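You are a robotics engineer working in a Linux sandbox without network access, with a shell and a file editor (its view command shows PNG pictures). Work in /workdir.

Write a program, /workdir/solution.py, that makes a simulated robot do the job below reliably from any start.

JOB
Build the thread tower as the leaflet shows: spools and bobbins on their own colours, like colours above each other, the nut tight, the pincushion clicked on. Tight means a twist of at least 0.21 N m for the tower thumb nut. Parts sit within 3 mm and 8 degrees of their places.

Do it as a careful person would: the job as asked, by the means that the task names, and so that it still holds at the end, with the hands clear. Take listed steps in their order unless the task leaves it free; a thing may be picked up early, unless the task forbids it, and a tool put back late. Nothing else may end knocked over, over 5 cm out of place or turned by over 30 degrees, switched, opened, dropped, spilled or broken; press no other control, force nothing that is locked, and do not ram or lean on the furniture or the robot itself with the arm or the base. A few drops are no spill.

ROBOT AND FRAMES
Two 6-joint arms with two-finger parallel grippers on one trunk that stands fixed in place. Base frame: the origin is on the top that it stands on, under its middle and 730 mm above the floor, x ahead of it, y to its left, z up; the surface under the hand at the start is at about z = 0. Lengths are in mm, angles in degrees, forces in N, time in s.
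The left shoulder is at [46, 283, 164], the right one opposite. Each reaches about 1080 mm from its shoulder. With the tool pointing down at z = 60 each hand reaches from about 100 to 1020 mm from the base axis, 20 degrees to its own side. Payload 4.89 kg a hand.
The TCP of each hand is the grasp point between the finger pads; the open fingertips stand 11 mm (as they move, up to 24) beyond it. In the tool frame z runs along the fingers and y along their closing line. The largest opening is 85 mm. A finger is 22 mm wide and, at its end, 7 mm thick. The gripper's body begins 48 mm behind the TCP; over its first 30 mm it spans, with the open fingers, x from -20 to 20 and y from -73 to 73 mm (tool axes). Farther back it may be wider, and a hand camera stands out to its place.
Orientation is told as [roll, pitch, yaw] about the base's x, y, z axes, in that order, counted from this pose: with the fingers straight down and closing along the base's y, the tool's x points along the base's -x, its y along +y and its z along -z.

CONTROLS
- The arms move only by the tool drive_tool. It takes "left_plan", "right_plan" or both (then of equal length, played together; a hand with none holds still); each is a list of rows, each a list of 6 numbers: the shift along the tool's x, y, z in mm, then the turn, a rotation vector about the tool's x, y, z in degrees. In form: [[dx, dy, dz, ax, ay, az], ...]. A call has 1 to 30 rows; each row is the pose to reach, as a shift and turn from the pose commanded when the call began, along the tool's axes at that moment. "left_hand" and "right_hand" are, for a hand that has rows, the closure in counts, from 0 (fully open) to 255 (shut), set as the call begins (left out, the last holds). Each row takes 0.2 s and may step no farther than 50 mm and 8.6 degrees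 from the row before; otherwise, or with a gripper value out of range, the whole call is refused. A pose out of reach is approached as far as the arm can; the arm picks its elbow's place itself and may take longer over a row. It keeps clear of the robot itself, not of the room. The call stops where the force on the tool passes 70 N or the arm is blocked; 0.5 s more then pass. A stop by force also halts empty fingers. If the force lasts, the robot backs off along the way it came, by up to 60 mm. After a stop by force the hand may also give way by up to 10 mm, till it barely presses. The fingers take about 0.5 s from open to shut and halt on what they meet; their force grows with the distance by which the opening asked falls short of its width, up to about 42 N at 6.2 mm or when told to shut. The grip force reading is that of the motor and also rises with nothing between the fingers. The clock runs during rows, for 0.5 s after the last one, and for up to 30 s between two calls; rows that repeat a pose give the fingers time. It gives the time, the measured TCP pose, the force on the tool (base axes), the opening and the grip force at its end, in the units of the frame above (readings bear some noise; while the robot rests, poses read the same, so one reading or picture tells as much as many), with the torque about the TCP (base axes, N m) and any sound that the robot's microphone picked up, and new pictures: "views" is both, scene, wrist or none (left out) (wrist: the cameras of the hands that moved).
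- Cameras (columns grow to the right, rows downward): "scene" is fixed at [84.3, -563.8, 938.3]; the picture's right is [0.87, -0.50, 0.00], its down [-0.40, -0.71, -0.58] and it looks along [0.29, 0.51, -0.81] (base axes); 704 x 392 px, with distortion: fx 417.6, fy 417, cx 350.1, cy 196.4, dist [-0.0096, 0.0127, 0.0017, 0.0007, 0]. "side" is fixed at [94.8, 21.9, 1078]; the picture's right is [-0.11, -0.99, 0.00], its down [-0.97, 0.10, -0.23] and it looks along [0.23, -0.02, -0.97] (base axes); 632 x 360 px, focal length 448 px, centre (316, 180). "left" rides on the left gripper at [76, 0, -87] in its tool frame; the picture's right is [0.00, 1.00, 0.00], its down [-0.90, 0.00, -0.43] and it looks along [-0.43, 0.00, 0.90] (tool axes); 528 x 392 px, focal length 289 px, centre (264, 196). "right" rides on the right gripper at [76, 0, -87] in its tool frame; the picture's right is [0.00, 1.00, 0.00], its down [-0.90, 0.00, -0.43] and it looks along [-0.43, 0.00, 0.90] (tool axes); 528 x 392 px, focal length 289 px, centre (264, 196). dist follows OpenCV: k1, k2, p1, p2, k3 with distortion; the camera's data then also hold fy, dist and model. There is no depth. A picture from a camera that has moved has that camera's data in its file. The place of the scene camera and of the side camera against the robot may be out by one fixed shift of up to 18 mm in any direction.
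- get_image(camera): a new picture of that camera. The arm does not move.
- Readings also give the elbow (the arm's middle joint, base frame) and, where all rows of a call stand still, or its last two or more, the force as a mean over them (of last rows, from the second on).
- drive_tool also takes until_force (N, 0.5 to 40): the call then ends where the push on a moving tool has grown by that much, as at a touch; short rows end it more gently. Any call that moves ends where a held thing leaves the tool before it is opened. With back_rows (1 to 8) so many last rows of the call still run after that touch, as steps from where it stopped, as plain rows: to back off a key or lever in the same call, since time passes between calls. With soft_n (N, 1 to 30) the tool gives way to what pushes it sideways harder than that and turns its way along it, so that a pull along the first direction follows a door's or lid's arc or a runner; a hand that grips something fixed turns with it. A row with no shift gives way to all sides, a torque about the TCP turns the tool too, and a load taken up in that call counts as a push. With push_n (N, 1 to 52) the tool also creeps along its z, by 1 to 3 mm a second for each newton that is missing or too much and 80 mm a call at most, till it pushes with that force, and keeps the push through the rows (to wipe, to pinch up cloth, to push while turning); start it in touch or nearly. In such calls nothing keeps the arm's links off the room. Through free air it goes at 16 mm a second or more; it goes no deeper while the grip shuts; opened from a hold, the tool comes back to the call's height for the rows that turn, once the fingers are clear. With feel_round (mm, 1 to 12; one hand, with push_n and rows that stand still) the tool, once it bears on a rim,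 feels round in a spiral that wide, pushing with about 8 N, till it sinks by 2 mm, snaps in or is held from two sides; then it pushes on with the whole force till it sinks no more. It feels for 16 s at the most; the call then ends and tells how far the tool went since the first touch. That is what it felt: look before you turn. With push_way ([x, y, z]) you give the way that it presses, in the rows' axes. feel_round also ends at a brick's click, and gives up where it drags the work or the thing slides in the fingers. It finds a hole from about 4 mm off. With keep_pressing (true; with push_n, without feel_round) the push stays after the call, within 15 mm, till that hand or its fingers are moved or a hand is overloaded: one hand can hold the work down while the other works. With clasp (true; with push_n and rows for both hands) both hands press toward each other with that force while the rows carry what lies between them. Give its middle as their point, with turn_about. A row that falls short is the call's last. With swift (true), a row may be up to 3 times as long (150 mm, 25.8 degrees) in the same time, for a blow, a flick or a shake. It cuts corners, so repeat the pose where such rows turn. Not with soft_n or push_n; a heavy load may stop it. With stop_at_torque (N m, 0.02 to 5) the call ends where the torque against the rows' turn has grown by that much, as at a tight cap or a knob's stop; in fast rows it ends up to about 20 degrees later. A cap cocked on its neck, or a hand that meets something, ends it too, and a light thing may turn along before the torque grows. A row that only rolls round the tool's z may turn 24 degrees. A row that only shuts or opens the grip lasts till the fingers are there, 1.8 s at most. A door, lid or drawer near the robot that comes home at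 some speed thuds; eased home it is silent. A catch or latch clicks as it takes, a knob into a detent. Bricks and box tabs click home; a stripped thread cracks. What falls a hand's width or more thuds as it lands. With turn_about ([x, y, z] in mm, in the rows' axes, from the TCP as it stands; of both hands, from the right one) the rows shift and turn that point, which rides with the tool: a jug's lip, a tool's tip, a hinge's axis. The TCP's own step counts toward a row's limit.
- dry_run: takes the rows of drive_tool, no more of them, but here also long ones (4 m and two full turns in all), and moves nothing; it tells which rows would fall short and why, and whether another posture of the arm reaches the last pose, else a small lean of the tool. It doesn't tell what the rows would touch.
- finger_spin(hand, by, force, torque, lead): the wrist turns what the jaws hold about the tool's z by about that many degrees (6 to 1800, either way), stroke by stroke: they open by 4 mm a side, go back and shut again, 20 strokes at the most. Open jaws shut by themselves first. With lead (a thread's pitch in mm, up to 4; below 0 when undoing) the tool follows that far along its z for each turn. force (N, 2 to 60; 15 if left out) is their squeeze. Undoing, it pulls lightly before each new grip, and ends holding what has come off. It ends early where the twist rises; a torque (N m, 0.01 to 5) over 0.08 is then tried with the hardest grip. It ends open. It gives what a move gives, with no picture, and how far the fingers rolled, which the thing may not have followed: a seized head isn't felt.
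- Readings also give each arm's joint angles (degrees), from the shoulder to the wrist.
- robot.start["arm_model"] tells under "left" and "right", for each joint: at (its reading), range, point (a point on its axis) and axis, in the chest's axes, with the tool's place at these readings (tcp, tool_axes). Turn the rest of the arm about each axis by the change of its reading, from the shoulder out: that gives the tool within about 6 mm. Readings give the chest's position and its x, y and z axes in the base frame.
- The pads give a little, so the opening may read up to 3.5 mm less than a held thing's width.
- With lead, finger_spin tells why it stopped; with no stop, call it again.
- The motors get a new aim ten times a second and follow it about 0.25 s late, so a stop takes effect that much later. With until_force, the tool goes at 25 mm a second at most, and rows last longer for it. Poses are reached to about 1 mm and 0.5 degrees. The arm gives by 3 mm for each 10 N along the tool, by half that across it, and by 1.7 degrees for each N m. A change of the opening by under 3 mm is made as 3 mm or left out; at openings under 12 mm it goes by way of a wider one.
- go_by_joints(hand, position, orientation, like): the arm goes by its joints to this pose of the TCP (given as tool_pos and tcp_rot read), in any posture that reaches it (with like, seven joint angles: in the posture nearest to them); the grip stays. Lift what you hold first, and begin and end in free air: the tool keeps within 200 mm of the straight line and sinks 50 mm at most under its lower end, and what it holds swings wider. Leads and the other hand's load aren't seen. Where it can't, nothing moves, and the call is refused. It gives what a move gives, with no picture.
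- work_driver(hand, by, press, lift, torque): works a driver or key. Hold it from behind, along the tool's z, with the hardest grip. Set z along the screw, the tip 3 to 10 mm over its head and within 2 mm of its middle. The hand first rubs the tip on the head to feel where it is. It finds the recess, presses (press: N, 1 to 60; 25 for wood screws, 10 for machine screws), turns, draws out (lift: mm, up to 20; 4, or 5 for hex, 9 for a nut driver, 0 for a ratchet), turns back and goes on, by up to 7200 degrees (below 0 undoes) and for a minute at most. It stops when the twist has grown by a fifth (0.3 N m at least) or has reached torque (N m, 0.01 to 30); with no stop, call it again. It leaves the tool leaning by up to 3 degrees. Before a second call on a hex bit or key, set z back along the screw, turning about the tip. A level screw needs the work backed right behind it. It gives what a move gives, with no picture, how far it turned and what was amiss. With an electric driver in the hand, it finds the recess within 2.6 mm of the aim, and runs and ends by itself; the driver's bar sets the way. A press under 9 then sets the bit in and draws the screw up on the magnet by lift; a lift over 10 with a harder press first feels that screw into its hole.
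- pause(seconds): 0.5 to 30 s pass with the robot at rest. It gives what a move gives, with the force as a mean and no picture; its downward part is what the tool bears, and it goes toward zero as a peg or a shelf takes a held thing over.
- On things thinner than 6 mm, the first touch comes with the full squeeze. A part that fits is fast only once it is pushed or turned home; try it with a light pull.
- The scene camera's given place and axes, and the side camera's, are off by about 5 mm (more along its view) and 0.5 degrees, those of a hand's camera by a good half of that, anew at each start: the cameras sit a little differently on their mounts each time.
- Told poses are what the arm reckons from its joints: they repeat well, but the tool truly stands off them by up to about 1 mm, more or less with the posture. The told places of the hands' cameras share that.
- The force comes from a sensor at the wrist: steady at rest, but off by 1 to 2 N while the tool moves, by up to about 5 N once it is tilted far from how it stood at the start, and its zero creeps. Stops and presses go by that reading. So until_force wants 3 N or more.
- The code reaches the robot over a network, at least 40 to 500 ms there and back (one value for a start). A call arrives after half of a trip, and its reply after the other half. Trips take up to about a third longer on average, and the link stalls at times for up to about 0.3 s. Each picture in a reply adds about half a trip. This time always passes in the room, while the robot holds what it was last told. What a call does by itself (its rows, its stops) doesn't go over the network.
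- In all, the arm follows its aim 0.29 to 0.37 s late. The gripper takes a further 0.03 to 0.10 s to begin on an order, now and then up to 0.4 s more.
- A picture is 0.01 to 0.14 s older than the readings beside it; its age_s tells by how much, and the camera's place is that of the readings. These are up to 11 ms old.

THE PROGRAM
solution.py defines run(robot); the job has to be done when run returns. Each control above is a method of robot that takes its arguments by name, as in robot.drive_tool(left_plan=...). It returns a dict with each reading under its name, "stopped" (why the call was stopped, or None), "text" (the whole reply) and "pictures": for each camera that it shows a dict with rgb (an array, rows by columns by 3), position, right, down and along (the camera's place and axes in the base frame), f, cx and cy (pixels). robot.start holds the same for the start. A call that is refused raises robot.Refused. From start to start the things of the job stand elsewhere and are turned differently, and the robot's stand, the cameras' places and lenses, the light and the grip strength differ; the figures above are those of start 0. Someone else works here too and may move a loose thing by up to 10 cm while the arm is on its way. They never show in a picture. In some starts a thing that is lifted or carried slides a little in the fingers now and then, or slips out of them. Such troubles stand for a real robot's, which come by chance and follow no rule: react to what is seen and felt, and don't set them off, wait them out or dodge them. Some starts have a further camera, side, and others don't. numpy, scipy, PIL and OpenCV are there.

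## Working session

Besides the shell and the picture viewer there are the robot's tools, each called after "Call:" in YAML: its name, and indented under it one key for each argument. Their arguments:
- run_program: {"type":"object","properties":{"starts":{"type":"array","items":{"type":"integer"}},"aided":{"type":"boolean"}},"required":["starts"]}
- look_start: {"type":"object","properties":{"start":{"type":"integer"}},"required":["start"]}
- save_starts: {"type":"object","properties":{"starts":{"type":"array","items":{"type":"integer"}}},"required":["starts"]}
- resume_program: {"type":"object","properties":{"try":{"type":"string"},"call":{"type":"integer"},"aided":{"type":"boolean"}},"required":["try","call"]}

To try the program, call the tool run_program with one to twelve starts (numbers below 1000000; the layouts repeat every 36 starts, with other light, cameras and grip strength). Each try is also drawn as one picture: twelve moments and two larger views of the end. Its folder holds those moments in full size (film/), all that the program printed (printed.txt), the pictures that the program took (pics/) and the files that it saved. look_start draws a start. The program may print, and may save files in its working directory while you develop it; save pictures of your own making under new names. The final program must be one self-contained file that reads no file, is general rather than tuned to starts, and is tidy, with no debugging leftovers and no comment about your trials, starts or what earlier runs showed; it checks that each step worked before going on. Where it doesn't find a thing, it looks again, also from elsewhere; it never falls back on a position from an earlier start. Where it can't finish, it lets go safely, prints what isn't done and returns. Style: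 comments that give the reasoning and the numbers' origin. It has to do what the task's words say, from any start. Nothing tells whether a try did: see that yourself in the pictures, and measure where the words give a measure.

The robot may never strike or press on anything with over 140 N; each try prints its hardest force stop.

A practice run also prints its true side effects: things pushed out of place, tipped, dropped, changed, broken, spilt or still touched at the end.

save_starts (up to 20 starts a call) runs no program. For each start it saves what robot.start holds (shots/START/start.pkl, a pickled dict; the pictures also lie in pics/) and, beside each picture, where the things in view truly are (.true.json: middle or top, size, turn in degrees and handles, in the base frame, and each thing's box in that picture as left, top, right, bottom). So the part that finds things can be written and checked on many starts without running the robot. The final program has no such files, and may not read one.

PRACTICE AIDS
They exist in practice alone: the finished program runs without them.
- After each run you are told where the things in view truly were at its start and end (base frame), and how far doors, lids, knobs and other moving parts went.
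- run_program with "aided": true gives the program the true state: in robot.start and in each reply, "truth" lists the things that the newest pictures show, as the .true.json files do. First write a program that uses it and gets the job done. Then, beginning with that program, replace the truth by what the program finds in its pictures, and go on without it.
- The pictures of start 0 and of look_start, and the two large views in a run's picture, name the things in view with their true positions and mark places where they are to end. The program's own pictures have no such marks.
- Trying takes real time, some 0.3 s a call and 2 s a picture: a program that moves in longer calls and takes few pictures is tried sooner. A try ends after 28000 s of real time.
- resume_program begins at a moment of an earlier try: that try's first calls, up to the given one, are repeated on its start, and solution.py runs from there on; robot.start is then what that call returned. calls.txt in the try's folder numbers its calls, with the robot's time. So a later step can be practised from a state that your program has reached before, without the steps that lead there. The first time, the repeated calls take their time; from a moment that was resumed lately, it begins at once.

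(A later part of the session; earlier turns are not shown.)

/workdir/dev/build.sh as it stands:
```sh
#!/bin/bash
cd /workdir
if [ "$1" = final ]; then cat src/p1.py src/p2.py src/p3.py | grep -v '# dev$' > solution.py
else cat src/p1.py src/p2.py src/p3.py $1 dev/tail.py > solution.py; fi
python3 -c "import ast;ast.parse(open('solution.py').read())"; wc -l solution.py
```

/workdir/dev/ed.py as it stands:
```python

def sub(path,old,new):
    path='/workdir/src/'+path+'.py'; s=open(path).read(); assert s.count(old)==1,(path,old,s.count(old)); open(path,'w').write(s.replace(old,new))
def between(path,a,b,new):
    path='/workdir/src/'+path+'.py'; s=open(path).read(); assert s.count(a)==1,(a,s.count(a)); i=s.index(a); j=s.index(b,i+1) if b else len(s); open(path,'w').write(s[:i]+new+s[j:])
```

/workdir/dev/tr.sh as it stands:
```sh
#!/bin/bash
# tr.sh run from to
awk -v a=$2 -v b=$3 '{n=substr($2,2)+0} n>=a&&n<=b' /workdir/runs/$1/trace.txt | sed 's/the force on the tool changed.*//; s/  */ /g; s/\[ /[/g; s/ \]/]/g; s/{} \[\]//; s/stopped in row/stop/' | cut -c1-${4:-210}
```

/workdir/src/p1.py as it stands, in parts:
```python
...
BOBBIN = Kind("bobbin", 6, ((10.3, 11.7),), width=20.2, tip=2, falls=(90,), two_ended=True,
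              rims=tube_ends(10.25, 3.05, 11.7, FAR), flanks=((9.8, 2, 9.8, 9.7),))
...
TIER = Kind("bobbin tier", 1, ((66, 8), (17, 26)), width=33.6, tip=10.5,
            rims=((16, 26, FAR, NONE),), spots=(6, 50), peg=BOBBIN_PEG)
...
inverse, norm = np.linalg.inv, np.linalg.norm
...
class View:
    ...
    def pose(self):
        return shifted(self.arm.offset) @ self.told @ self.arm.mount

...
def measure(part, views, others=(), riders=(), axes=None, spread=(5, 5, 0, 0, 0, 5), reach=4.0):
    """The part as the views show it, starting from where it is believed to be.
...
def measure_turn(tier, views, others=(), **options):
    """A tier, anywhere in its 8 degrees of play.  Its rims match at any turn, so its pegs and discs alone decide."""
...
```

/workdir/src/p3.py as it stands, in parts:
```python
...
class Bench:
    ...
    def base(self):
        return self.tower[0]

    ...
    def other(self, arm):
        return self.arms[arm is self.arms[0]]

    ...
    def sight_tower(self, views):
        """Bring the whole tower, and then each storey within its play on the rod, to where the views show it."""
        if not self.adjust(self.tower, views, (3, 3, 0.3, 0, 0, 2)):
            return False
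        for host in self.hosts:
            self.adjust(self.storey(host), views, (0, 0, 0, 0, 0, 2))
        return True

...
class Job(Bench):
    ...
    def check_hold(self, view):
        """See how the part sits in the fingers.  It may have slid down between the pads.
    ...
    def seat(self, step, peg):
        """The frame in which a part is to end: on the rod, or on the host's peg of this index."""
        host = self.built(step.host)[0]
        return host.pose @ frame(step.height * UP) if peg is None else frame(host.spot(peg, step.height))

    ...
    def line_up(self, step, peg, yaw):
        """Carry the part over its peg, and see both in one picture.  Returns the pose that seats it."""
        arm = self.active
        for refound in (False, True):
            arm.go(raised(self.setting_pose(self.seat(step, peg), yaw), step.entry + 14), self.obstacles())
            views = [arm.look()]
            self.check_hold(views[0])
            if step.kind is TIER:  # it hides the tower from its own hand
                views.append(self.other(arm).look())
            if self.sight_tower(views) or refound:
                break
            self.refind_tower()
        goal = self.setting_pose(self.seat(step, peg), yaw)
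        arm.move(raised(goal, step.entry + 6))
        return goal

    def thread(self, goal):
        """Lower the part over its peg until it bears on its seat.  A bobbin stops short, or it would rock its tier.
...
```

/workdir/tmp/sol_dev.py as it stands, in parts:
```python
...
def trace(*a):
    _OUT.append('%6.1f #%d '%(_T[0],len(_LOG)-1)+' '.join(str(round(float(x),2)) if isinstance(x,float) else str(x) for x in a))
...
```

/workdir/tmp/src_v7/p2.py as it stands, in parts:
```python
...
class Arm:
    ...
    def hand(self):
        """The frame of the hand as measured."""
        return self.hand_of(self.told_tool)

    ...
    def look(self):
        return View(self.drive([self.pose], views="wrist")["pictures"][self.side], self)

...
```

View /workdir/tmp/a.png

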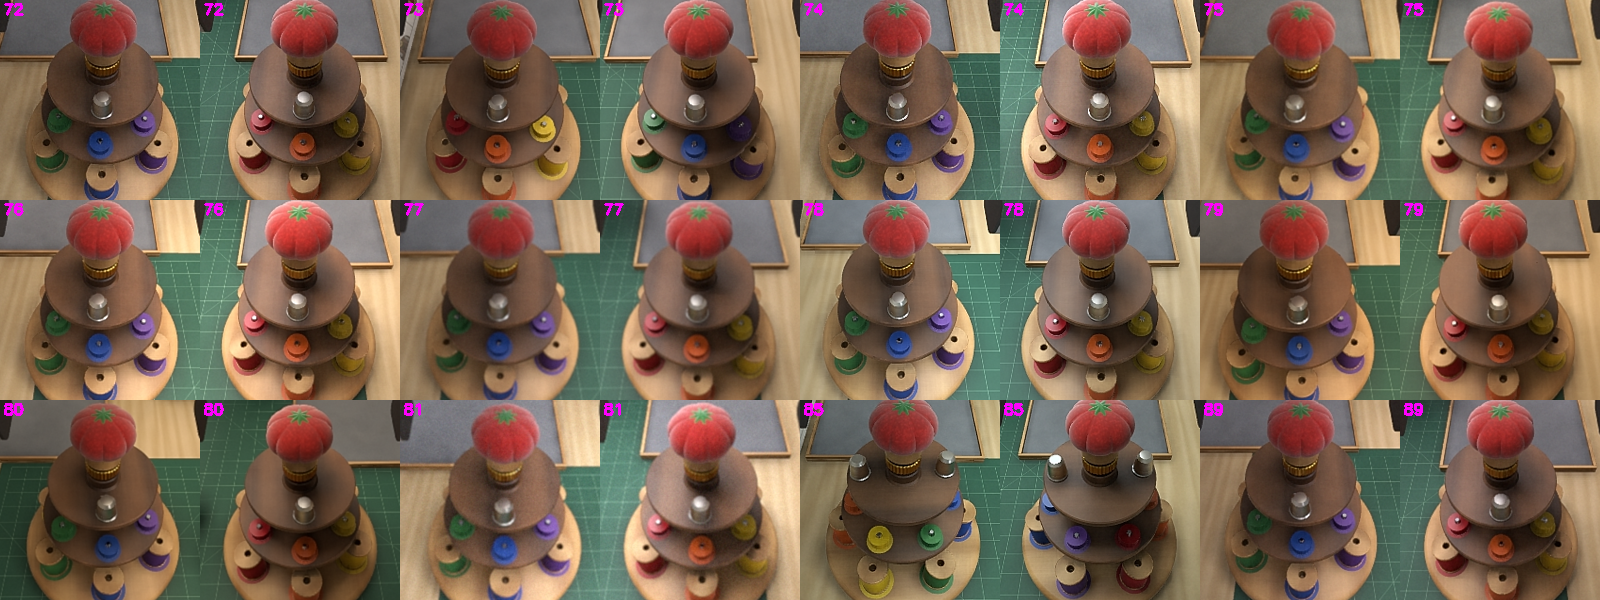

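```bash
cd /workdir && dev/tr.sh 040_start72 190 206 230; echo; dev/tr.sh 040_start72 372 389 230
```

```text
 329.6 #191 drive r [412.54 -382.37 226.06 99.95 30.05] 7 miss [0.44 -0.03 -0.04] F [0.3, 1.1, -1.2] w 33.2 
 332.9 #192 drive r [321.95 -41.41 226.06 100.42 30.1] 12 miss [-0.02 0.06 0.03] F [0.0, 0.6, -1.1] w 33.2 
 334.0 #193 drive r [321.94 -41.43 226.05 100.46 30.19] 1 miss [-0.03 0.07 0.24] F [-0.3, 0.3, -1.0] w 33.2 {'views': 'wrist'} []
 334.0 #193 hold bobbin tier [-0.65 -1.28 0.] [0. -0. -2.8] q 0.84 shown 0.67 
 334.0 #193 hold bobbin tier [-0.73 -1.33 0.78] [0. 0. -2.84] q 0.88 shown 0.69 
 335.3 #194 drive l [400.06 400. 267.8 -99.95 -15.06] 1 miss [0.01 0.29 0.5] F [-0.2, -0.1, -0.3] w 85.2 {'views': 'wrist'} []
 335.3 #194 tower [0.18 -0.26 -0.24] -0.06 q 0.72 shown 0.72 
 335.3 #194 storey base [0. 0. 0.] -0.09 q 0.74 shown 0.74 
 336.6 #195 drive r [320.77 -41.32 218.03 103.07 30.09] 1 miss [-0.71 -0.14 -0.05] F [0.8, 1.0, -1.2] w 33.2 
 340.4 #196 drive r [320.77 -41.1 163.48 103.11 30.] 14 miss [0.48 -0.09 0.12] F [0.7, 1.1, -0.2] w 32.8 {'until_force': 4} []
 343.8 #197 drive r [320.77 -41.1 109.03 103.11 30.] 14 miss [5.17 -0.11 -8.2] F [0.1, 0.9, 1.8] w 32.8 {'until_force': 4} ['stop 14 (right hand): 
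 343.8 #197 thread 6.67
 345.6 #198 drive r [320.97 -41.42 118.7 103.2 29.9] 4 miss [-0.02 0.1 -0.01] F [-0.4, -0.2, 6.5] w 32.8 {'push_n': 8} []
 345.6 #198 pushed [0.1 -0.11 6.67]
 350.6 #199 drive r [320.87 -41.42 116.75 103.2 29.9] 4 miss [1.35 0.04 -1.13] F [0.4, 2.0, 1.1] w 32.8 {'push_n': 8, 'feel_round': 4} ['the right tool went since the first touch: [-0.1, -0.6, -0.2]', 'stop 4 (right hand): it sank
 350.6 #199 felt [0.2 -0.65 6.34]
 351.8 #200 drive r [320.97 -41.97 109.03 103.4 29.6] 3 miss [4.48 -0.02 -8.08] F [0.7, 0.9, 1.6] w 32.8 {'until_force': 4} ['stop 2 (right hand): 
 351.8 #200 thread 6.23
 353.5 #201 drive r [320.97 -41.85 118.26 103.4 29.5] 4 miss [-0.23 -0.17 -0.13] F [-0.7, 0.5, 6.4] w 32.8 {'push_n': 8} []
 353.5 #201 pushed [0.31 -0.27 6.25]
 359.4 #202 drive r [321.08 -41.58 116.36 103.4 29.7] 4 miss [0.97 0.05 -1.31] F [0.2, 1.1, 0.8] w 32.8 {'push_n': 8, 'feel_round': 4} ['the right tool went since the first touch: [-0.1, -0.3, -0.3]', 'stop 4 (right hand): it sank
 359.4 #202 felt [0.31 -0.26 5.84]
 360.6 #203 drive r [321.08 -41.58 109.03 103.6 28.6] 3 miss [4.18 0.03 -7.67] F [0.1, 0.6, 0.9] w 32.8 {'until_force': 4} ['stop 3 (right hand): 
 360.6 #203 thread 5.75
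 362.4 #204 drive r [321.08 -41.6 117.77 103.5 28.7] 4 miss [-0.06 -0.09 -0.04] F [-0.7, -0.7, 6.2] w 32.8 {'push_n': 8} []
 362.4 #204 pushed [0.37 -0.21 5.76]
 368.2 #205 drive r [321.14 -41.52 115.92 103.55 28.8] 4 miss [0.69 0.06 -1.51] F [1.2, 0.9, 0.7] w 32.8 {'push_n': 8, 'feel_round': 4} ['the right tool went since the first touch: [-0.1, -0.1, -0.3]', 'stop 4 (right hand): it san
 368.2 #205 felt [0.21 0.01 5.49]
 368.2 #205 TROUBLE the bobbin tier doesn't go on

 656.5 #372 drive l [343.77 132.22 82.84 -129.94 30.03] 1 miss [0.28 -0.13 0.31] F [0.3, 0.3, 1.6] w 41.2 {'views': 'wrist'} []
 656.5 #372 hover short column True [-0.1 0.33 0.] 0.0 q 0.92 shown 1.00
 659.6 #373 drive l [343.57 132.33 32.89 -130. 30.] 10 miss [0.42 -0.13 -0.24] F [0.9, -0.2, 1.8] w 41.2 {'until_force': 8} []
 661.0 #374 drive l [343.59 132.41 33.02 -129.96 30.03] 1 miss [0.25 -0.1 -0.08] F [0.1, 0.1, 1.6] w 26.4 {'left_hand': 255} []
 663.6 #376 drive l [343.61 132.46 226.24 -130.07 30.05] 7 miss [-0.16 -0.17 -0.18] F [0.5, 0.2, 0.6] w 26.0 
 665.7 #377 drive l [321.71 -39.77 226.24 -139.6 30.1] 6 miss [-0.17 0.84 0.04] F [0.7, 0.3, 0.7] w 26.0 
 666.9 #378 drive l [321.83 -39.97 226.21 -139.56 30.13] 1 miss [0.17 0.58 0.08] F [0.9, 0.3, 0.6] w 26.0 {'views': 'wrist'} []
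 666.9 #378 hold short column [-0.18 0.22 0.] [0. 0. -0.] q 0.61 shown 0.85 
 666.9 #378 hold short column [0.17 0.2 -8.97] [0. 0. -0.] q 0.63 shown 0.89 
 666.9 #378 tower [0.68 0.01 0.04] -0.03 q 0.78 shown 0.20 
 666.9 #378 storey base [0. 0. 0.] 0.49 q 0.62 shown 0.11 
 666.9 #378 storey bobbin tier [0. 0. 0.] -0.06 q 0.85 shown 0.37 
 668.2 #379 drive l [322.11 -39.72 218.22 -139.65 30.1] 1 miss [0.3 -0.57 0.06] F [0.7, 0.4, 1.0] w 26.0 
 673.1 #380 drive l [322.06 -39.54 135.22 -139.57 30.07] 21 miss [6.09 0.44 -9.99] F [0.4, 0.2, 1.7] w 26.0 {'until_force': 4} ['stop 20 (left hand): 
 673.1 #380 thread 8.69
 674.8 #381 drive l [322.54 -39.71 146.91 -139.4 30.] 4 miss [-0.06 0.04 -0.03] F [-0.1, 1.8, 6.2] w 26.0 {'push_n': 8} []
 674.8 #381 pushed [0.46 -0.09 8.7]
 680.7 #382 drive l [322.57 -39.81 145.06 -139.95 30.1] 4 miss [0.68 -0.77 -1.17] F [1.4, -0.1, 1.8] w 26.0 {'push_n': 8, 'feel_round': 4} ['the left tool went since the first touch: [-0.4, 0.6, -0.5]', 'stop 4 (left hand): it san
 680.7 #382 felt [-0.03 0.47 8.19]
 681.9 #383 drive l [322.07 -39.25 135.22 -139.8 30.] 3 miss [5.67 0.17 -9.65] F [1.4, 0.1, 1.8] w 26.0 {'until_force': 4} ['stop 2 (left hand): 
 681.9 #383 thread 8.19
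 683.6 #384 drive l [322.27 -39.35 146.41 -139.8 30.] 4 miss [-0.13 0.47 0.16] F [0.6, 1.3, 8.1] w 26.0 {'push_n': 8} []
 683.6 #384 pushed [0.46 0.03 8.01]
 691.9 #385 drive l [322.57 -39.68 143.8 -139.75 30.2] 4 miss [0.94 0. -1.34] F [0.1, 0.3, 1.5] w 26.4 {'push_n': 8, 'feel_round': 4} ['the left tool went since the first touch: [0.4, 0.3, -0.7]', 'stop 4 (left hand): it sank and 
 691.9 #385 felt [0.63 0.08 7.22]
 693.1 #386 drive l [322.73 -39.64 135.22 -141. 30.3] 3 miss [4.98 0.15 -8.93] F [0.6, -0.1, 1.6] w 26.4 {'until_force': 4} ['stop 3 (left hand): 
 693.1 #386 thread 7.23
 694.8 #387 drive l [322.65 -39.83 145.45 -140.95 30.4] 4 miss [-0.01 -0.17 0.11] F [0.2, 1.0, 6.6] w 26.4 {'push_n': 8} []
 694.8 #387 pushed [0.47 0.03 7.12]
 712.0 #388 drive l [322.57 -39.68 143.36 -141. 30.3] 4 miss [0.08 -0.22 -1.32] F [3.7, 1.6, 8.9] w 26.4 {'push_n': 8, 'feel_round': 4} ['the left tool went since the first touch: [-0.8, -0.1, -0.9]']
 712.0 #388 felt [0.1 -0.69 6.25]
 712.0 #388 TROUBLE the short column doesn't go on
```

```bash
cd /workdir && dev/tr.sh 040_start80 280 300 260; echo; dev/tr.sh 040_start74 284 294 230
```

```text
 459.3 #280 drive l [258.87 -57.51 110.78 10. 10.] 5 miss [-0.6 -0.04 0.61] F [-0.7, -0.7, 0.2] w 20.4 {'until_force': 4} []
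 459.3 #280 thread 0.3
 460.3 #281 drive l [259.33 -57.48 110.09 10.1 10.1] 1 miss [-0.1 -0.02 -0.02] F [-0.7, -0.6, 0.7] w 34.1 {'left_hand': 153} []
 461.7 #282 drive l [259.36 -57.48 151.8 10.11 10.1] 3 miss [0.11 0.01 -0.47] F [-0.6, -0.5, -0.4] w 34.3 
 462.7 #283 drive l [259.36 -57.48 151.95 10.11 10.07] 1 miss [0.03 0.01 -0.03] F [-0.7, -0.4, -0.6] w 34.3 {'views': 'wrist'} []
 462.7 #283 seat yellow bobbin [0.42 -0.1 0.] q 0.83 shown 0.67 turn 0.5 
 466.8 #285 drive l [222.01 327.73 136.68 0. 30.] 13 miss [-0.26 -0.24 -1.33] F [-0.6, -0.1, -0.9] w 34.1 {'left_hand': 154} []
 468.2 #286 drive l [222.01 327.73 66.59 0. 30.] 3 miss [-0.56 -0.04 -1.61] F [-0.8, -0.4, -0.9] w 34.1 
 468.2 #286 grasp green bobbin 24.92 [222.01 327.73 24.89 0. 30.] 20.2 5.0 30 tilt 0
 469.2 #287 drive l [222.39 327.74 66.93 -0.06 30.06] 1 miss [-0.29 -0.13 -1.3] F [-0.8, -0.7, -0.8] w 34.1 {'views': 'wrist'} []
 469.2 #287 hover green bobbin True [-0.13 -0.24 0.] 0.0 q 0.98 shown 1.00
 471.9 #288 drive l [221.88 327.49 24.89 0. 30.] 9 miss [0.34 0.31 -0.63] F [-0.4, 0.0, -0.7] w 34.1 {'until_force': 8} []
 473.3 #289 drive l [221.88 327.6 25.11 -0.06 30.03] 1 miss [0.19 0.2 -0.36] F [-0.7, 0.1, -0.8] w 0.0 {'left_hand': 255} []
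 474.7 #290 drive l [221.88 327.67 25.23 -0.1 30.05] 1 miss [0.13 0.13 -0.25] F [-0.5, 0.2, -0.8] w 34.1 {'left_hand': 154} []
 476.1 #291 drive l [221.88 327.49 66.59 0. 30.] 3 miss [-0.31 0.21 -0.31] F [-0.9, 0.0, -1.2] w 34.1 
 476.1 #291 TROUBLE the jaws didn't get hold of the green bobbin
 478.2 #293 drive l [222.01 287.28 220.5 90. 0.] 12 miss [-26.82 -2.8 95.3] F [-0.6, 0.1, -0.4] w 84.7 {'left_hand': 0} ['stops so far: 1', "stop 7 (left hand): the arm was blocked (arm near the robot's body); the commanded po"]
 478.2 #293 TROUBLE the left arm was held up: stop 7 (left hand): the arm was blocked (arm near the robot's body); the commanded pose is now the measured one
 483.2 #295 drive l [220.49 311.24 224.14 30. 10.] 20 miss [-0.23 -0.15 -0.28] F [-0.3, -0.8, -0.3] w 85.2 {'until_force': 12} ['stops so far: 1']
 484.2 #296 drive l [220.63 311.27 224.26 29.88 10.] 1 miss [-0.1 -0.18 0.06] F [-0.2, -1.2, -0.1] w 85.2 {'views': 'wrist'} ['stops so far: 1']
 487.6 #298 drive l [220.99 313.14 224.14 -60. 10.] 12 miss [-0.42 -0.16 -0.01] F [-0.6, -1.0, 1.1] w 85.2 {} ['stops so far: 1']
 488.6 #299 drive l [221.01 313. 224.12 -59.99 9.97] 1 miss [-0.33 -0.24 -0.02] F [-0.5, -1.1, 1.3] w 85.2 {'views': 'wrist'} ['stops so far: 1']

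 455.1 #284 drive l [310.61 -80.04 150.84 -55. 0.02] 1 miss [-0.33 0.04 0.04] F [-0.2, -0.3, -0.8] w 34.5 {'views': 'wrist'} []
 455.1 #284 seat orange bobbin [-0.03 -0.17 0.] q 0.85 shown 0.67 turn 0.5 
 457.1 #286 drive l [310.66 -80.12 211.65 -55. 0.04] 3 miss [-0.29 0.12 -0.25] F [0.0, 0.0, -1.0] w 34.5 
 460.3 #287 drive l [239.25 259.29 211.65 -0. 10.] 12 miss [0.83 -0.08 -0.7] F [0.2, -0.6, 0.1] w 34.5 {'left_hand': 154} []
 462.2 #288 drive l [239.25 259.29 64.43 -0. 10.] 5 miss [0.06 0.52 -0.35] F [-0.4, 0.4, 0.3] w 34.5 
 462.2 #288 grasp red bobbin 9.66 [239.25 259.29 22.73 -0. 10.] 20.2 -115.0 10 tilt 0
 463.2 #289 drive l [239.25 259.46 64.53 0.02 10.] 1 miss [0.07 0.35 -0.44] F [-0.4, 0.5, 0.0] w 34.5 {'views': 'wrist'} []
 463.2 #289 hover red bobbin True [0.41 0.36 0.] 0.0 q 0.94 shown 1.00
 466.0 #290 drive l [239.65 259.65 22.73 -0. 10.] 9 miss [0.36 0.26 -0.91] F [-0.8, 0.1, 0.0] w 34.5 {'until_force': 8} []
 467.7 #291 drive l [239.6 259.74 23.01 0.02 9.97] 1 miss [0.25 0.17 -0.63] F [-1.0, 0.0, -0.1] w 0.0 {'left_hand': 255} []
 469.4 #292 drive l [239.56 259.8 23.21 0.03 9.95] 1 miss [0.16 0.11 -0.35] F [-0.8, 0.2, 0.0] w 34.0 {'left_hand': 154} []
 470.8 #293 drive l [239.65 259.65 64.43 -0. 10.] 3 miss [0.24 0.06 0.39] F [-0.2, 0.0, -0.7] w 34.0 
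 470.8 #293 TROUBLE the jaws didn't get hold of the red bobbin
```

```bash
cd /workdir && grep -n "def thread" -A26 src/p3.py | head -40; grep -n "self.thread(" src/p3.py dev/*.py
```

```text
611:    def thread(self, goal):
612-        """Lower the part over its peg until it bears on its seat.  A bobbin stops short, or it would rock its tier.
613-
614-        Where a part rubs, a light push takes it on.  Only where that fails does it stand on a rim and
615-        have to feel for the hole: feeling round on the peg would drag the tower about.
616-        """
617-        arm, failures = self.active, 0
618-        end = goal[2] + (1 if arm.held.kind is BOBBIN else -3)
619-        while failures < 3:
620-            if not arm.move(raised(arm.pose, end - arm.pose[2]), step=4, until_force=4):
621-                trace("thread", arm.hand[2, 3] - goal[2])  # dev
622-                return
623-            stuck = arm.hand[2, 3] - goal[2]
624-            trace("thread", stuck)  # dev
625-            for options in ({}, {"feel_round": 4}):
626-                if arm.hand[2, 3] - goal[2] > max(stuck - 3, 5 if options else 2):
627-                    arm.press(8, **options)
628-                    trace("felt" if options else "pushed", hand_pose(arm.hand)[:3] - goal[:3])  # dev
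629-            if norm(arm.hand[:2, 3] - goal[:2]) > 9:  # it has slid down beside the peg
630-                break
631-            if arm.hand[2, 3] - goal[2] < 5:
632-                return
633-            failures += arm.hand[2, 3] - goal[2] > stuck - 3
634-        raise Trouble(f"the {arm.held.name} doesn't go on")
635-
636-    def true_up(self, seat):
637-        """A tier may have turned in the fingers on its way down the rod: turn it back in line with the base."""
src/p3.py:658:        self.thread(self.line_up(step, peg, yaw))
```

```bash
cd /workdir && python3 - <<'E'
import sys; sys.path.insert(0,'dev')
from ed import sub
sub('p3','    def thread(self, goal):','    def thread(self, goal, entry):')
sub('p3','''        end = goal[2] + (1 if arm.held.kind is BOBBIN else -3)
''','''        end = goal[2] + (1 if arm.held.kind is BOBBIN else -3)
        # A part that has slid in the fingers is home early.  The rod's shoulder, a rim, lies 14 above a seat.
        home = np.clip(entry / 3, 5, 11)
''')
sub('p3','max(stuck - 3, 5 if options else 2)','max(stuck - 3, home if options else 2)')
sub('p3','''            if arm.hand[2, 3] - goal[2] < 5:
                return
            failures''','''            if arm.hand[2, 3] - goal[2] < home:
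                return
            failures''')
sub('p3','self.thread(self.line_up(step, peg, yaw))','self.thread(self.line_up(step, peg, yaw), step.entry)')
sub('p3','''        arm = self.active
        seen = measure_turn(arm.load, [arm.look()], spread=(2, 2, 2, 1, 1, 2), reach=8.0)''','''        arm, tier = self.active, self.active.load
        tier.pose[2, 3] = seat[2, 3]
        seen = measure_turn(tier, [arm.look()], spread=(2, 2, 2, 1, 1, 2), reach=8.0)''')
E
dev/build.sh; awk 'length>120 && !/# dev$/ {print FILENAME": "FNR}' src/*.py; grep -h "felt" runs/040_*/trace.txt | cut -c1-80 | head -30
```

```text
1814 solution.py
 350.6 #199 felt [ 0.2  -0.65  6.34]
 359.4 #202 felt [ 0.31 -0.26  5.84]
 368.2 #205 felt [0.21 0.01 5.49]
 566.8 #319 felt [-0.65 -1.11 -2.6 ]
 680.7 #382 felt [-0.03  0.47  8.19]
 691.9 #385 felt [0.63 0.08 7.22]
 712.0 #388 felt [ 0.1  -0.69  6.25]
 290.3 #180 felt [ 2.88  0.18 17.32]
 272.0 #166 felt [-0.12 -0.16  2.34]
 343.0 #208 felt [ 2.3   1.54 45.74]
 389.0 #234 felt [-1.35 -2.   30.21]
 461.8 #273 felt [-1.69  2.3  -2.89]
 265.7 #164 felt [-0.27  2.1  38.97]
 306.8 #186 felt [-0.17 -2.23 -0.3 ]
 368.6 #201 felt [ 4.36 -0.92 56.47]
 385.2 #204 felt [ 3.33 -1.62  9.53]
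```

```bash
cd /workdir && dev/tr.sh 040_start81 184 222 200 | grep -v "storey" | cut -c1-200
```

```text
 335.8 #184 drive r [411.56 -383.44 80.81 99.88 30.03] 1 miss [0.18 -0.14 0.1] F [-0.2, 0.3, -0.3] w 47.2 {'views': 'wrist'} []
 335.8 #184 hover bobbin tier True [1.43 0.27 0.] -0.1 q 0.81 shown 0.74
 339.0 #185 drive r [412.86 -383.14 33.39 100. 30.] 10 miss [0.41 0.23 0.57] F [0.1, 0.2, -0.1] w 47.2 {'until_force': 8} []
 340.8 #186 drive r [412.81 -383.34 33.31 99.91 30.] 1 miss [0.32 0.33 0.07] F [0.0, 0.1, 0.0] w 33.2 {'right_hand': 255} []
 343.6 #188 drive r [412.73 -383.45 226.41 99.94 30.] 7 miss [0.03 0.18 -0.21] F [-0.1, 0.3, -1.7] w 33.2 
 347.2 #189 drive r [305.6 -53.79 226.41 100.32 30.] 12 miss [-0.45 0.85 0.9] F [0.5, 0.3, -1.8] w 33.2 
 348.4 #190 drive r [305.35 -53.86 226.11 100.25 30.03] 1 miss [0.17 0.4 -0.13] F [0.1, 0.5, -1.3] w 33.2 {'views': 'wrist'} []
 348.4 #190 hold bobbin tier [-0.21 -0.46 0.] [-0. -0. -0.14] q 0.76 shown 0.69 
 348.4 #190 hold bobbin tier [-0.25 -0.48 1.52] [-0. -0. -0.2] q 0.90 shown 0.69 
 349.9 #191 drive l [399.63 400.11 268.45 -99.98 -14.97] 1 miss [-0.16 -0.95 -0.95] F [0.1, -0.8, 0.3] w 85.3 {'views': 'wrist'} []
 349.9 #191 tower [-3.06 0.37 -0.29] 0.36 q 0.73 shown 0.72 
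 351.4 #192 drive r [302.06 -53.3 218.41 100.88 30.] 1 miss [0.07 -0.47 0.04] F [-0.3, 0.3, -1.6] w 33.2 
 353.0 #193 drive r [302.21 -53.3 163.91 100.93 30.03] 14 miss [23.32 -0.03 -40.35] F [0.2, 0.2, -1.1] w 33.2 {'until_force': 4} ['stop 4 (right hand): 
 353.0 #193 thread 98.11
 354.8 #194 drive r [302.27 -53.3 210.52 101.05 30.1] 4 miss [-2.2 -0.22 4.5] F [3.5, -2.3, 0.5] w 33.2 {'push_n': 8} []
 354.8 #194 pushed [0.56 -0.33 93.13]
 356.6 #195 drive r [302.62 -53.63 157.4 101. 30.3] 12 miss [19.39 -0.96 -33.19] F [2.3, -1.4, -2.4] w 33.2 {'until_force': 4} ['stop 5 (right hand): 
 356.6 #195 thread 83.41
 358.4 #196 drive r [303.5 -53.42 195.82 101.1 30.1] 4 miss [-2.71 0.02 4.44] F [4.1, -2.4, 1.4] w 33.2 {'push_n': 8} []
 358.4 #196 pushed [1.35 -0.03 78.22]
 359.8 #197 drive r [303.41 -53.33 109.41 101.05 30.2] 21 miss [40.36 -0.15 -68.29] F [2.7, -0.4, -2.2] w 33.2 {'until_force': 4} ['stop 3 (right hand): 
 359.8 #197 thread 76.32
 361.6 #198 drive r [303.65 -53.83 188.73 101.15 30.2] 4 miss [-3.07 0.14 4.81] F [5.2, -3.0, 1.6] w 33.2 {'push_n': 8} []
 361.6 #198 pushed [1.5 -0.34 70.64]
 362.9 #199 drive r [303.56 -53.64 109.41 101.1 30.4] 19 miss [37.1 0.17 -62.45] F [3.2, -0.8, -2.1] w 33.2 {'until_force': 4} ['stop 2 (right hand): 
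 362.9 #199 thread 69.61
 364.7 #200 drive r [303.51 -54. 182.02 101.15 30.1] 4 miss [-1.26 -0.5 0.77] F [4.6, -1.8, 6.6] w 33.2 {'push_n': 8} []
 364.7 #200 pushed [1.86 0.05 68.34]
 368.6 #201 drive r [303.92 -53.25 178.77 101.15 30.4] 4 miss [-3.4 -2.66 9.27] F [0.7, 0.2, -3.6] w 33.2 {'push_n': 8, 'feel_round': 4} ['the right tool went since the first touch: [2.9, -1.0, -11.6]
 368.6 #201 felt [4.36 -0.92 56.47]
 370.0 #202 drive r [306.42 -54.22 109.41 101.35 28.62] 15 miss [28.13 0.48 -51.7] F [0.0, -0.1, -1.1] w 33.2 {'until_force': 4} ['stop 3 (right hand): 
 370.0 #202 thread 55.87
 371.8 #203 drive r [305.9 -54.26 168.27 101.3 28.7] 4 miss [-0.75 0.16 1.3] F [-3.9, -1.5, 6.0] w 33.2 {'push_n': 8} []
 371.8 #203 pushed [3.68 -0.93 54.36]
 385.2 #204 drive r [305.74 -54.23 164.96 101.4 28.6] 4 miss [-20. 0.75 38.07] F [-0.3, -0.5, 4.1] w 33.2 {'push_n': 8, 'feel_round': 4} ['the right tool went since the first touch: [-0.4, -0.6, -44.7
 385.2 #204 felt [3.33 -1.62 9.53]
 387.0 #205 drive r [305.39 -54.92 109.41 101.86 28.31] 3 miss [1.17 -0.09 -2.24] F [0.1, 0.3, -0.2] w 33.2 {'until_force': 4} ['stop 3 (right hand): 
 387.0 #205 thread -0.47
 388.2 #206 drive r [305.55 -54.85 111.93 101.99 28.3] 1 miss [0.09 0.09 0.05] F [0.1, 0.1, -0.5] w 33.2 {'views': 'wrist'} []
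 388.2 #206 true up 1.6 -2.8 q 0.78 
 389.7 #207 drive r [305.56 -54.9 111.93 103.65 28.3] 1 miss [-0.09 -0.1 0.07] F [0.0, 0.6, -0.5] w 33.2 
 390.9 #208 drive r [305.61 -54.82 111.82 -256.45 28.2] 1 miss [-0.02 0.08 -0.01] F [0.2, 0.2, -0.5] w 46.4 {'right_hand': 116} []
 392.7 #209 drive r [305.58 -54.82 159.7 103.55 28.2] 4 miss [0.37 -0.19 -0.17] F [0.0, 0.6, -0.7] w 46.4 
 393.9 #210 drive r [305.65 -54.88 159.8 103.55 28.2] 1 miss [0.1 -0.26 0.02] F [-0.1, 0.8, -0.7] w 46.4 {'views': 'wrist'} []
 393.9 #210 doubt bobbin tier [-0.2 -2.05 0.] q 0.39 shown 0.71
 399.8 #212 drive r [297.7 -44.69 234.92 -60. 0.] 21 miss [-0.45 -0.03 -0.08] F [0.1, 0.5, -0.3] w 85.3 {'right_hand': 0} []
 401.0 #213 drive r [297.75 -44.8 234.95 -60. 0.06] 1 miss [-0.4 -0.07 0.05] F [-0.1, 0.5, -0.2] w 85.3 {'views': 'wrist'} []
 405.0 #215 drive r [294.22 -57.68 234.92 30. 0.] 12 miss [0. 0.44 0.32] F [-0.1, 0.7, -0.1] w 85.3 
 406.2 #216 drive r [294.15 -57.55 234.83 29.97 -0.] 1 miss [0.03 -0.15 0.13] F [-0.2, 0.8, -0.1] w 85.3 {'views': 'wrist'} []
 410.2 #218 drive r [307.2 -61.16 234.92 120. 0.] 12 miss [0.14 -0.15 -0.08] F [-0.1, 0.8, -0.3] w 85.3 
 411.4 #219 drive r [307.26 -61.18 234.95 119.97 0.03] 1 miss [0.01 -0.16 -0.05] F [-0.2, 0.7, -0.2] w 85.3 {'views': 'wrist'} []
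 411.4 #219 tower [2.48 -1.07 -0.48] -0.03 q 0.74 shown 1.20 
 411.4 #219 rises ['0.81', '0.62', '0.47', '0.36', '0.27']
 411.4 #219 seat bobbin tier [0.15 -0.3 0.] q 0.81 shown 2.82 turn 0.1 
 422.3 #221 drive r [400. -400. 268. 100. -15.] 12 miss [0.21 0.41 -0.69] F [0.0, 0.9, 0.1] w 85.3 
```

```bash
cd /workdir && for f in runs/040_*/trace.txt runs/038_*/trace.txt; do echo -n "$(echo $f | cut -d/ -f2) "; awk '/grasp bobbin tier/{on=1} on&&/ tower \[/{sub(/.*tower/,"T");printf "%s | ", $0} on&&/hold bobbin tier/&&!h{h=1;s=$0;sub(/.*tier/,"H",s);sub(/\] .*/,"]",s);printf "%s ", s} on&&/pushed/{p++} on&&/felt/{f++} on&&/seat bobbin tier/{printf "pushed %d felt %d\n",p,f; exit}' $f | sed 's/  */ /g; s/\[ /[/g; s/ shown [0-9.]*//g' | cut -c1-200; done
```

```text
040_start72 H [-0.65 -1.28 0. ] T [0.18 -0.26 -0.24] -0.06 q 0.72 | T [-0.05 -0.1 -0.23] 0.04 q 0.71 | pushed 6 felt 3
040_start73 H [0.26 -1.34 0. ] T [-2.66 1.17 -0.07] -0.25 q 0.75 | T [2.25 -1. 0.07] -0.12 q 0.79 | pushed 1 felt 1
040_start74 H [-0.22 -1.46 0. ] T [0.51 -1.03 -0.35] 0.25 q 0.72 | pushed 0 felt 0
040_start75 H [-0.49 0.85 0. ] T [-0.77 -2.18 0.06] 0.18 q 0.75 | T [1.09 1.8 -0.02] -0.1 q 0.81 | pushed 8 felt 0
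040_start76 H [-0.26 0.73 0. ] T [-1.84 -2.07 0.08] 0.29 q 0.68 | T [1.56 2.03 0.07] 0.04 q 0.84 | pushed 2 felt 1
040_start77 H [0.36 0.29 0. ] T [-0.49 -0.28 -0.29] -0.31 q 0.75 | pushed 3 felt 0
040_start78 H [-0.53 0.39 0. ] T [-0.34 -1.03 -0.23] -0.13 q 0.72 | pushed 1 felt 0
040_start79 H [-0.11 -1.7 0. ] T [0.17 0.99 -0.2 ] 0.03 q 0.73 | pushed 0 felt 0
040_start80 H [-0.94 0.84 0. ] T [0.83 2.47 -0.43] -0.31 q 0.72 | T [-0.74 -2.12 0.12] -0.02 q 0.81 | pushed 2 felt 1
040_start81 H [-0.21 -0.46 0. ] T [-3.06 0.37 -0.29] 0.36 q 0.73 | T [2.48 -1.07 -0.48] -0.03 q 0.74 | pushed 5 felt 2
040_start85 H [1.12 -0.89 0. ] T [1.96 -1.15 -0.16] 0.29 q 0.73 | pushed 7 felt 0
040_start89 H [-0.08 -0.76 0. ] T [0.65 -0.22 -0.07] 0.11 q 0.76 | pushed 2 felt 0
038_start43 H [-0.1 1.14 0. ] T [-0.18 -2.61 -0.11] -0.12 q 0.71 | T [0.47 1.49 0.32] -0.14 q 0.82 | pushed 5 felt 0
038_start44 H [-0.06 0.49 0. ] T [-0.6 -0.37 -0.04] -0.14 q 0.70 | pushed 1 felt 1
038_start46 H [0.19 -0.64 0. ] T [-2.57 0.44 -0.09] 0.04 q 0.74 | T [2.16 0.7 -0.06] -0.07 q 0.80 | pushed 3 felt 1
038_start47 H [0.3 -0.75 0. ] T [-0.13 -0.67 -0.03] -0.52 q 0.69 | pushed 4 felt 0
038_start48 H [0.02 -0.48 0. ] T [0.72 0.67 -0.16] 0.05 q 0.66 | pushed 1 felt 1
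038_start49 H [-0.35 -0.11 0. ] T [-0.58 -0.7 -0.05] 0.01 q 0.73 | pushed 0 felt 0
038_start50 H [0.05 -0.23 0. ] T [0.02 0.82 -0.15] -0.03 q 0.77 | pushed 6 felt 0
038_start51 H [0.13 -1.27 0. ] T [-1.91 -1.49 -0.07] -0.4 q 0.68 | T [1.72 0.36 0.41] 0.19 q 0.82 | pushed 6 felt 0
038_start52 H [-0.38 -1.14 0. ] T [-1.47 -3.11 0.03] 0.04 q 0.68 | T [1.24 1.24 0.12] -0.01 q 0.74 | pushed 9 felt 0
038_start53 H [-0.03 0.24 0. ] T [-0.45 -0.28 -0.18] 0.21 q 0.73 | pushed 3 felt 0
038_start54 H [1.44 1.1 0. ] T [-0.91 1.26 -0.05] 0.1 q 0.70 | T [0.53 -0.84 0.37] -0.27 q 0.79 | pushed 3 felt 1
038_start55 H [0.4 1.01 0. ] T [0.81 -1.17 -0.31] 0.07 q 0.74 | pushed 5 felt 0
```

```bash
cd /workdir && python3 - <<'E'
import sys; sys.path.insert(0,'dev')
from ed import sub
sub('p3','''            views = [arm.look()]
            self.check_hold(views[0])
            if step.kind is TIER:  # it hides the tower from its own hand
                views.append(self.other(arm).look())
            if self.sight_tower(views) or refound:
''','''            view = arm.look()
            self.check_hold(view)
            if step.kind is TIER:  # it hides the tower from its own hand; from afar, the other one errs by up to 4 mm
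                view = self.other(arm).look()
                seen = measure(self.base, [view], self.tower, self.tower[1:])
                trace("afar", seen.place - self.base.place, "q %.2f shown %.2f" % (seen.quality, seen.shown))  # dev
                if seen.quality > 0.5 and norm(seen.place - self.base.place) < 5:
                    break
            if self.sight_tower([view]) or refound:
''')
E
dev/build.sh; awk 'length>120 && !/# dev$/ {print FILENAME": "FNR}' src/*.py
```

```text
1818 solution.py
```

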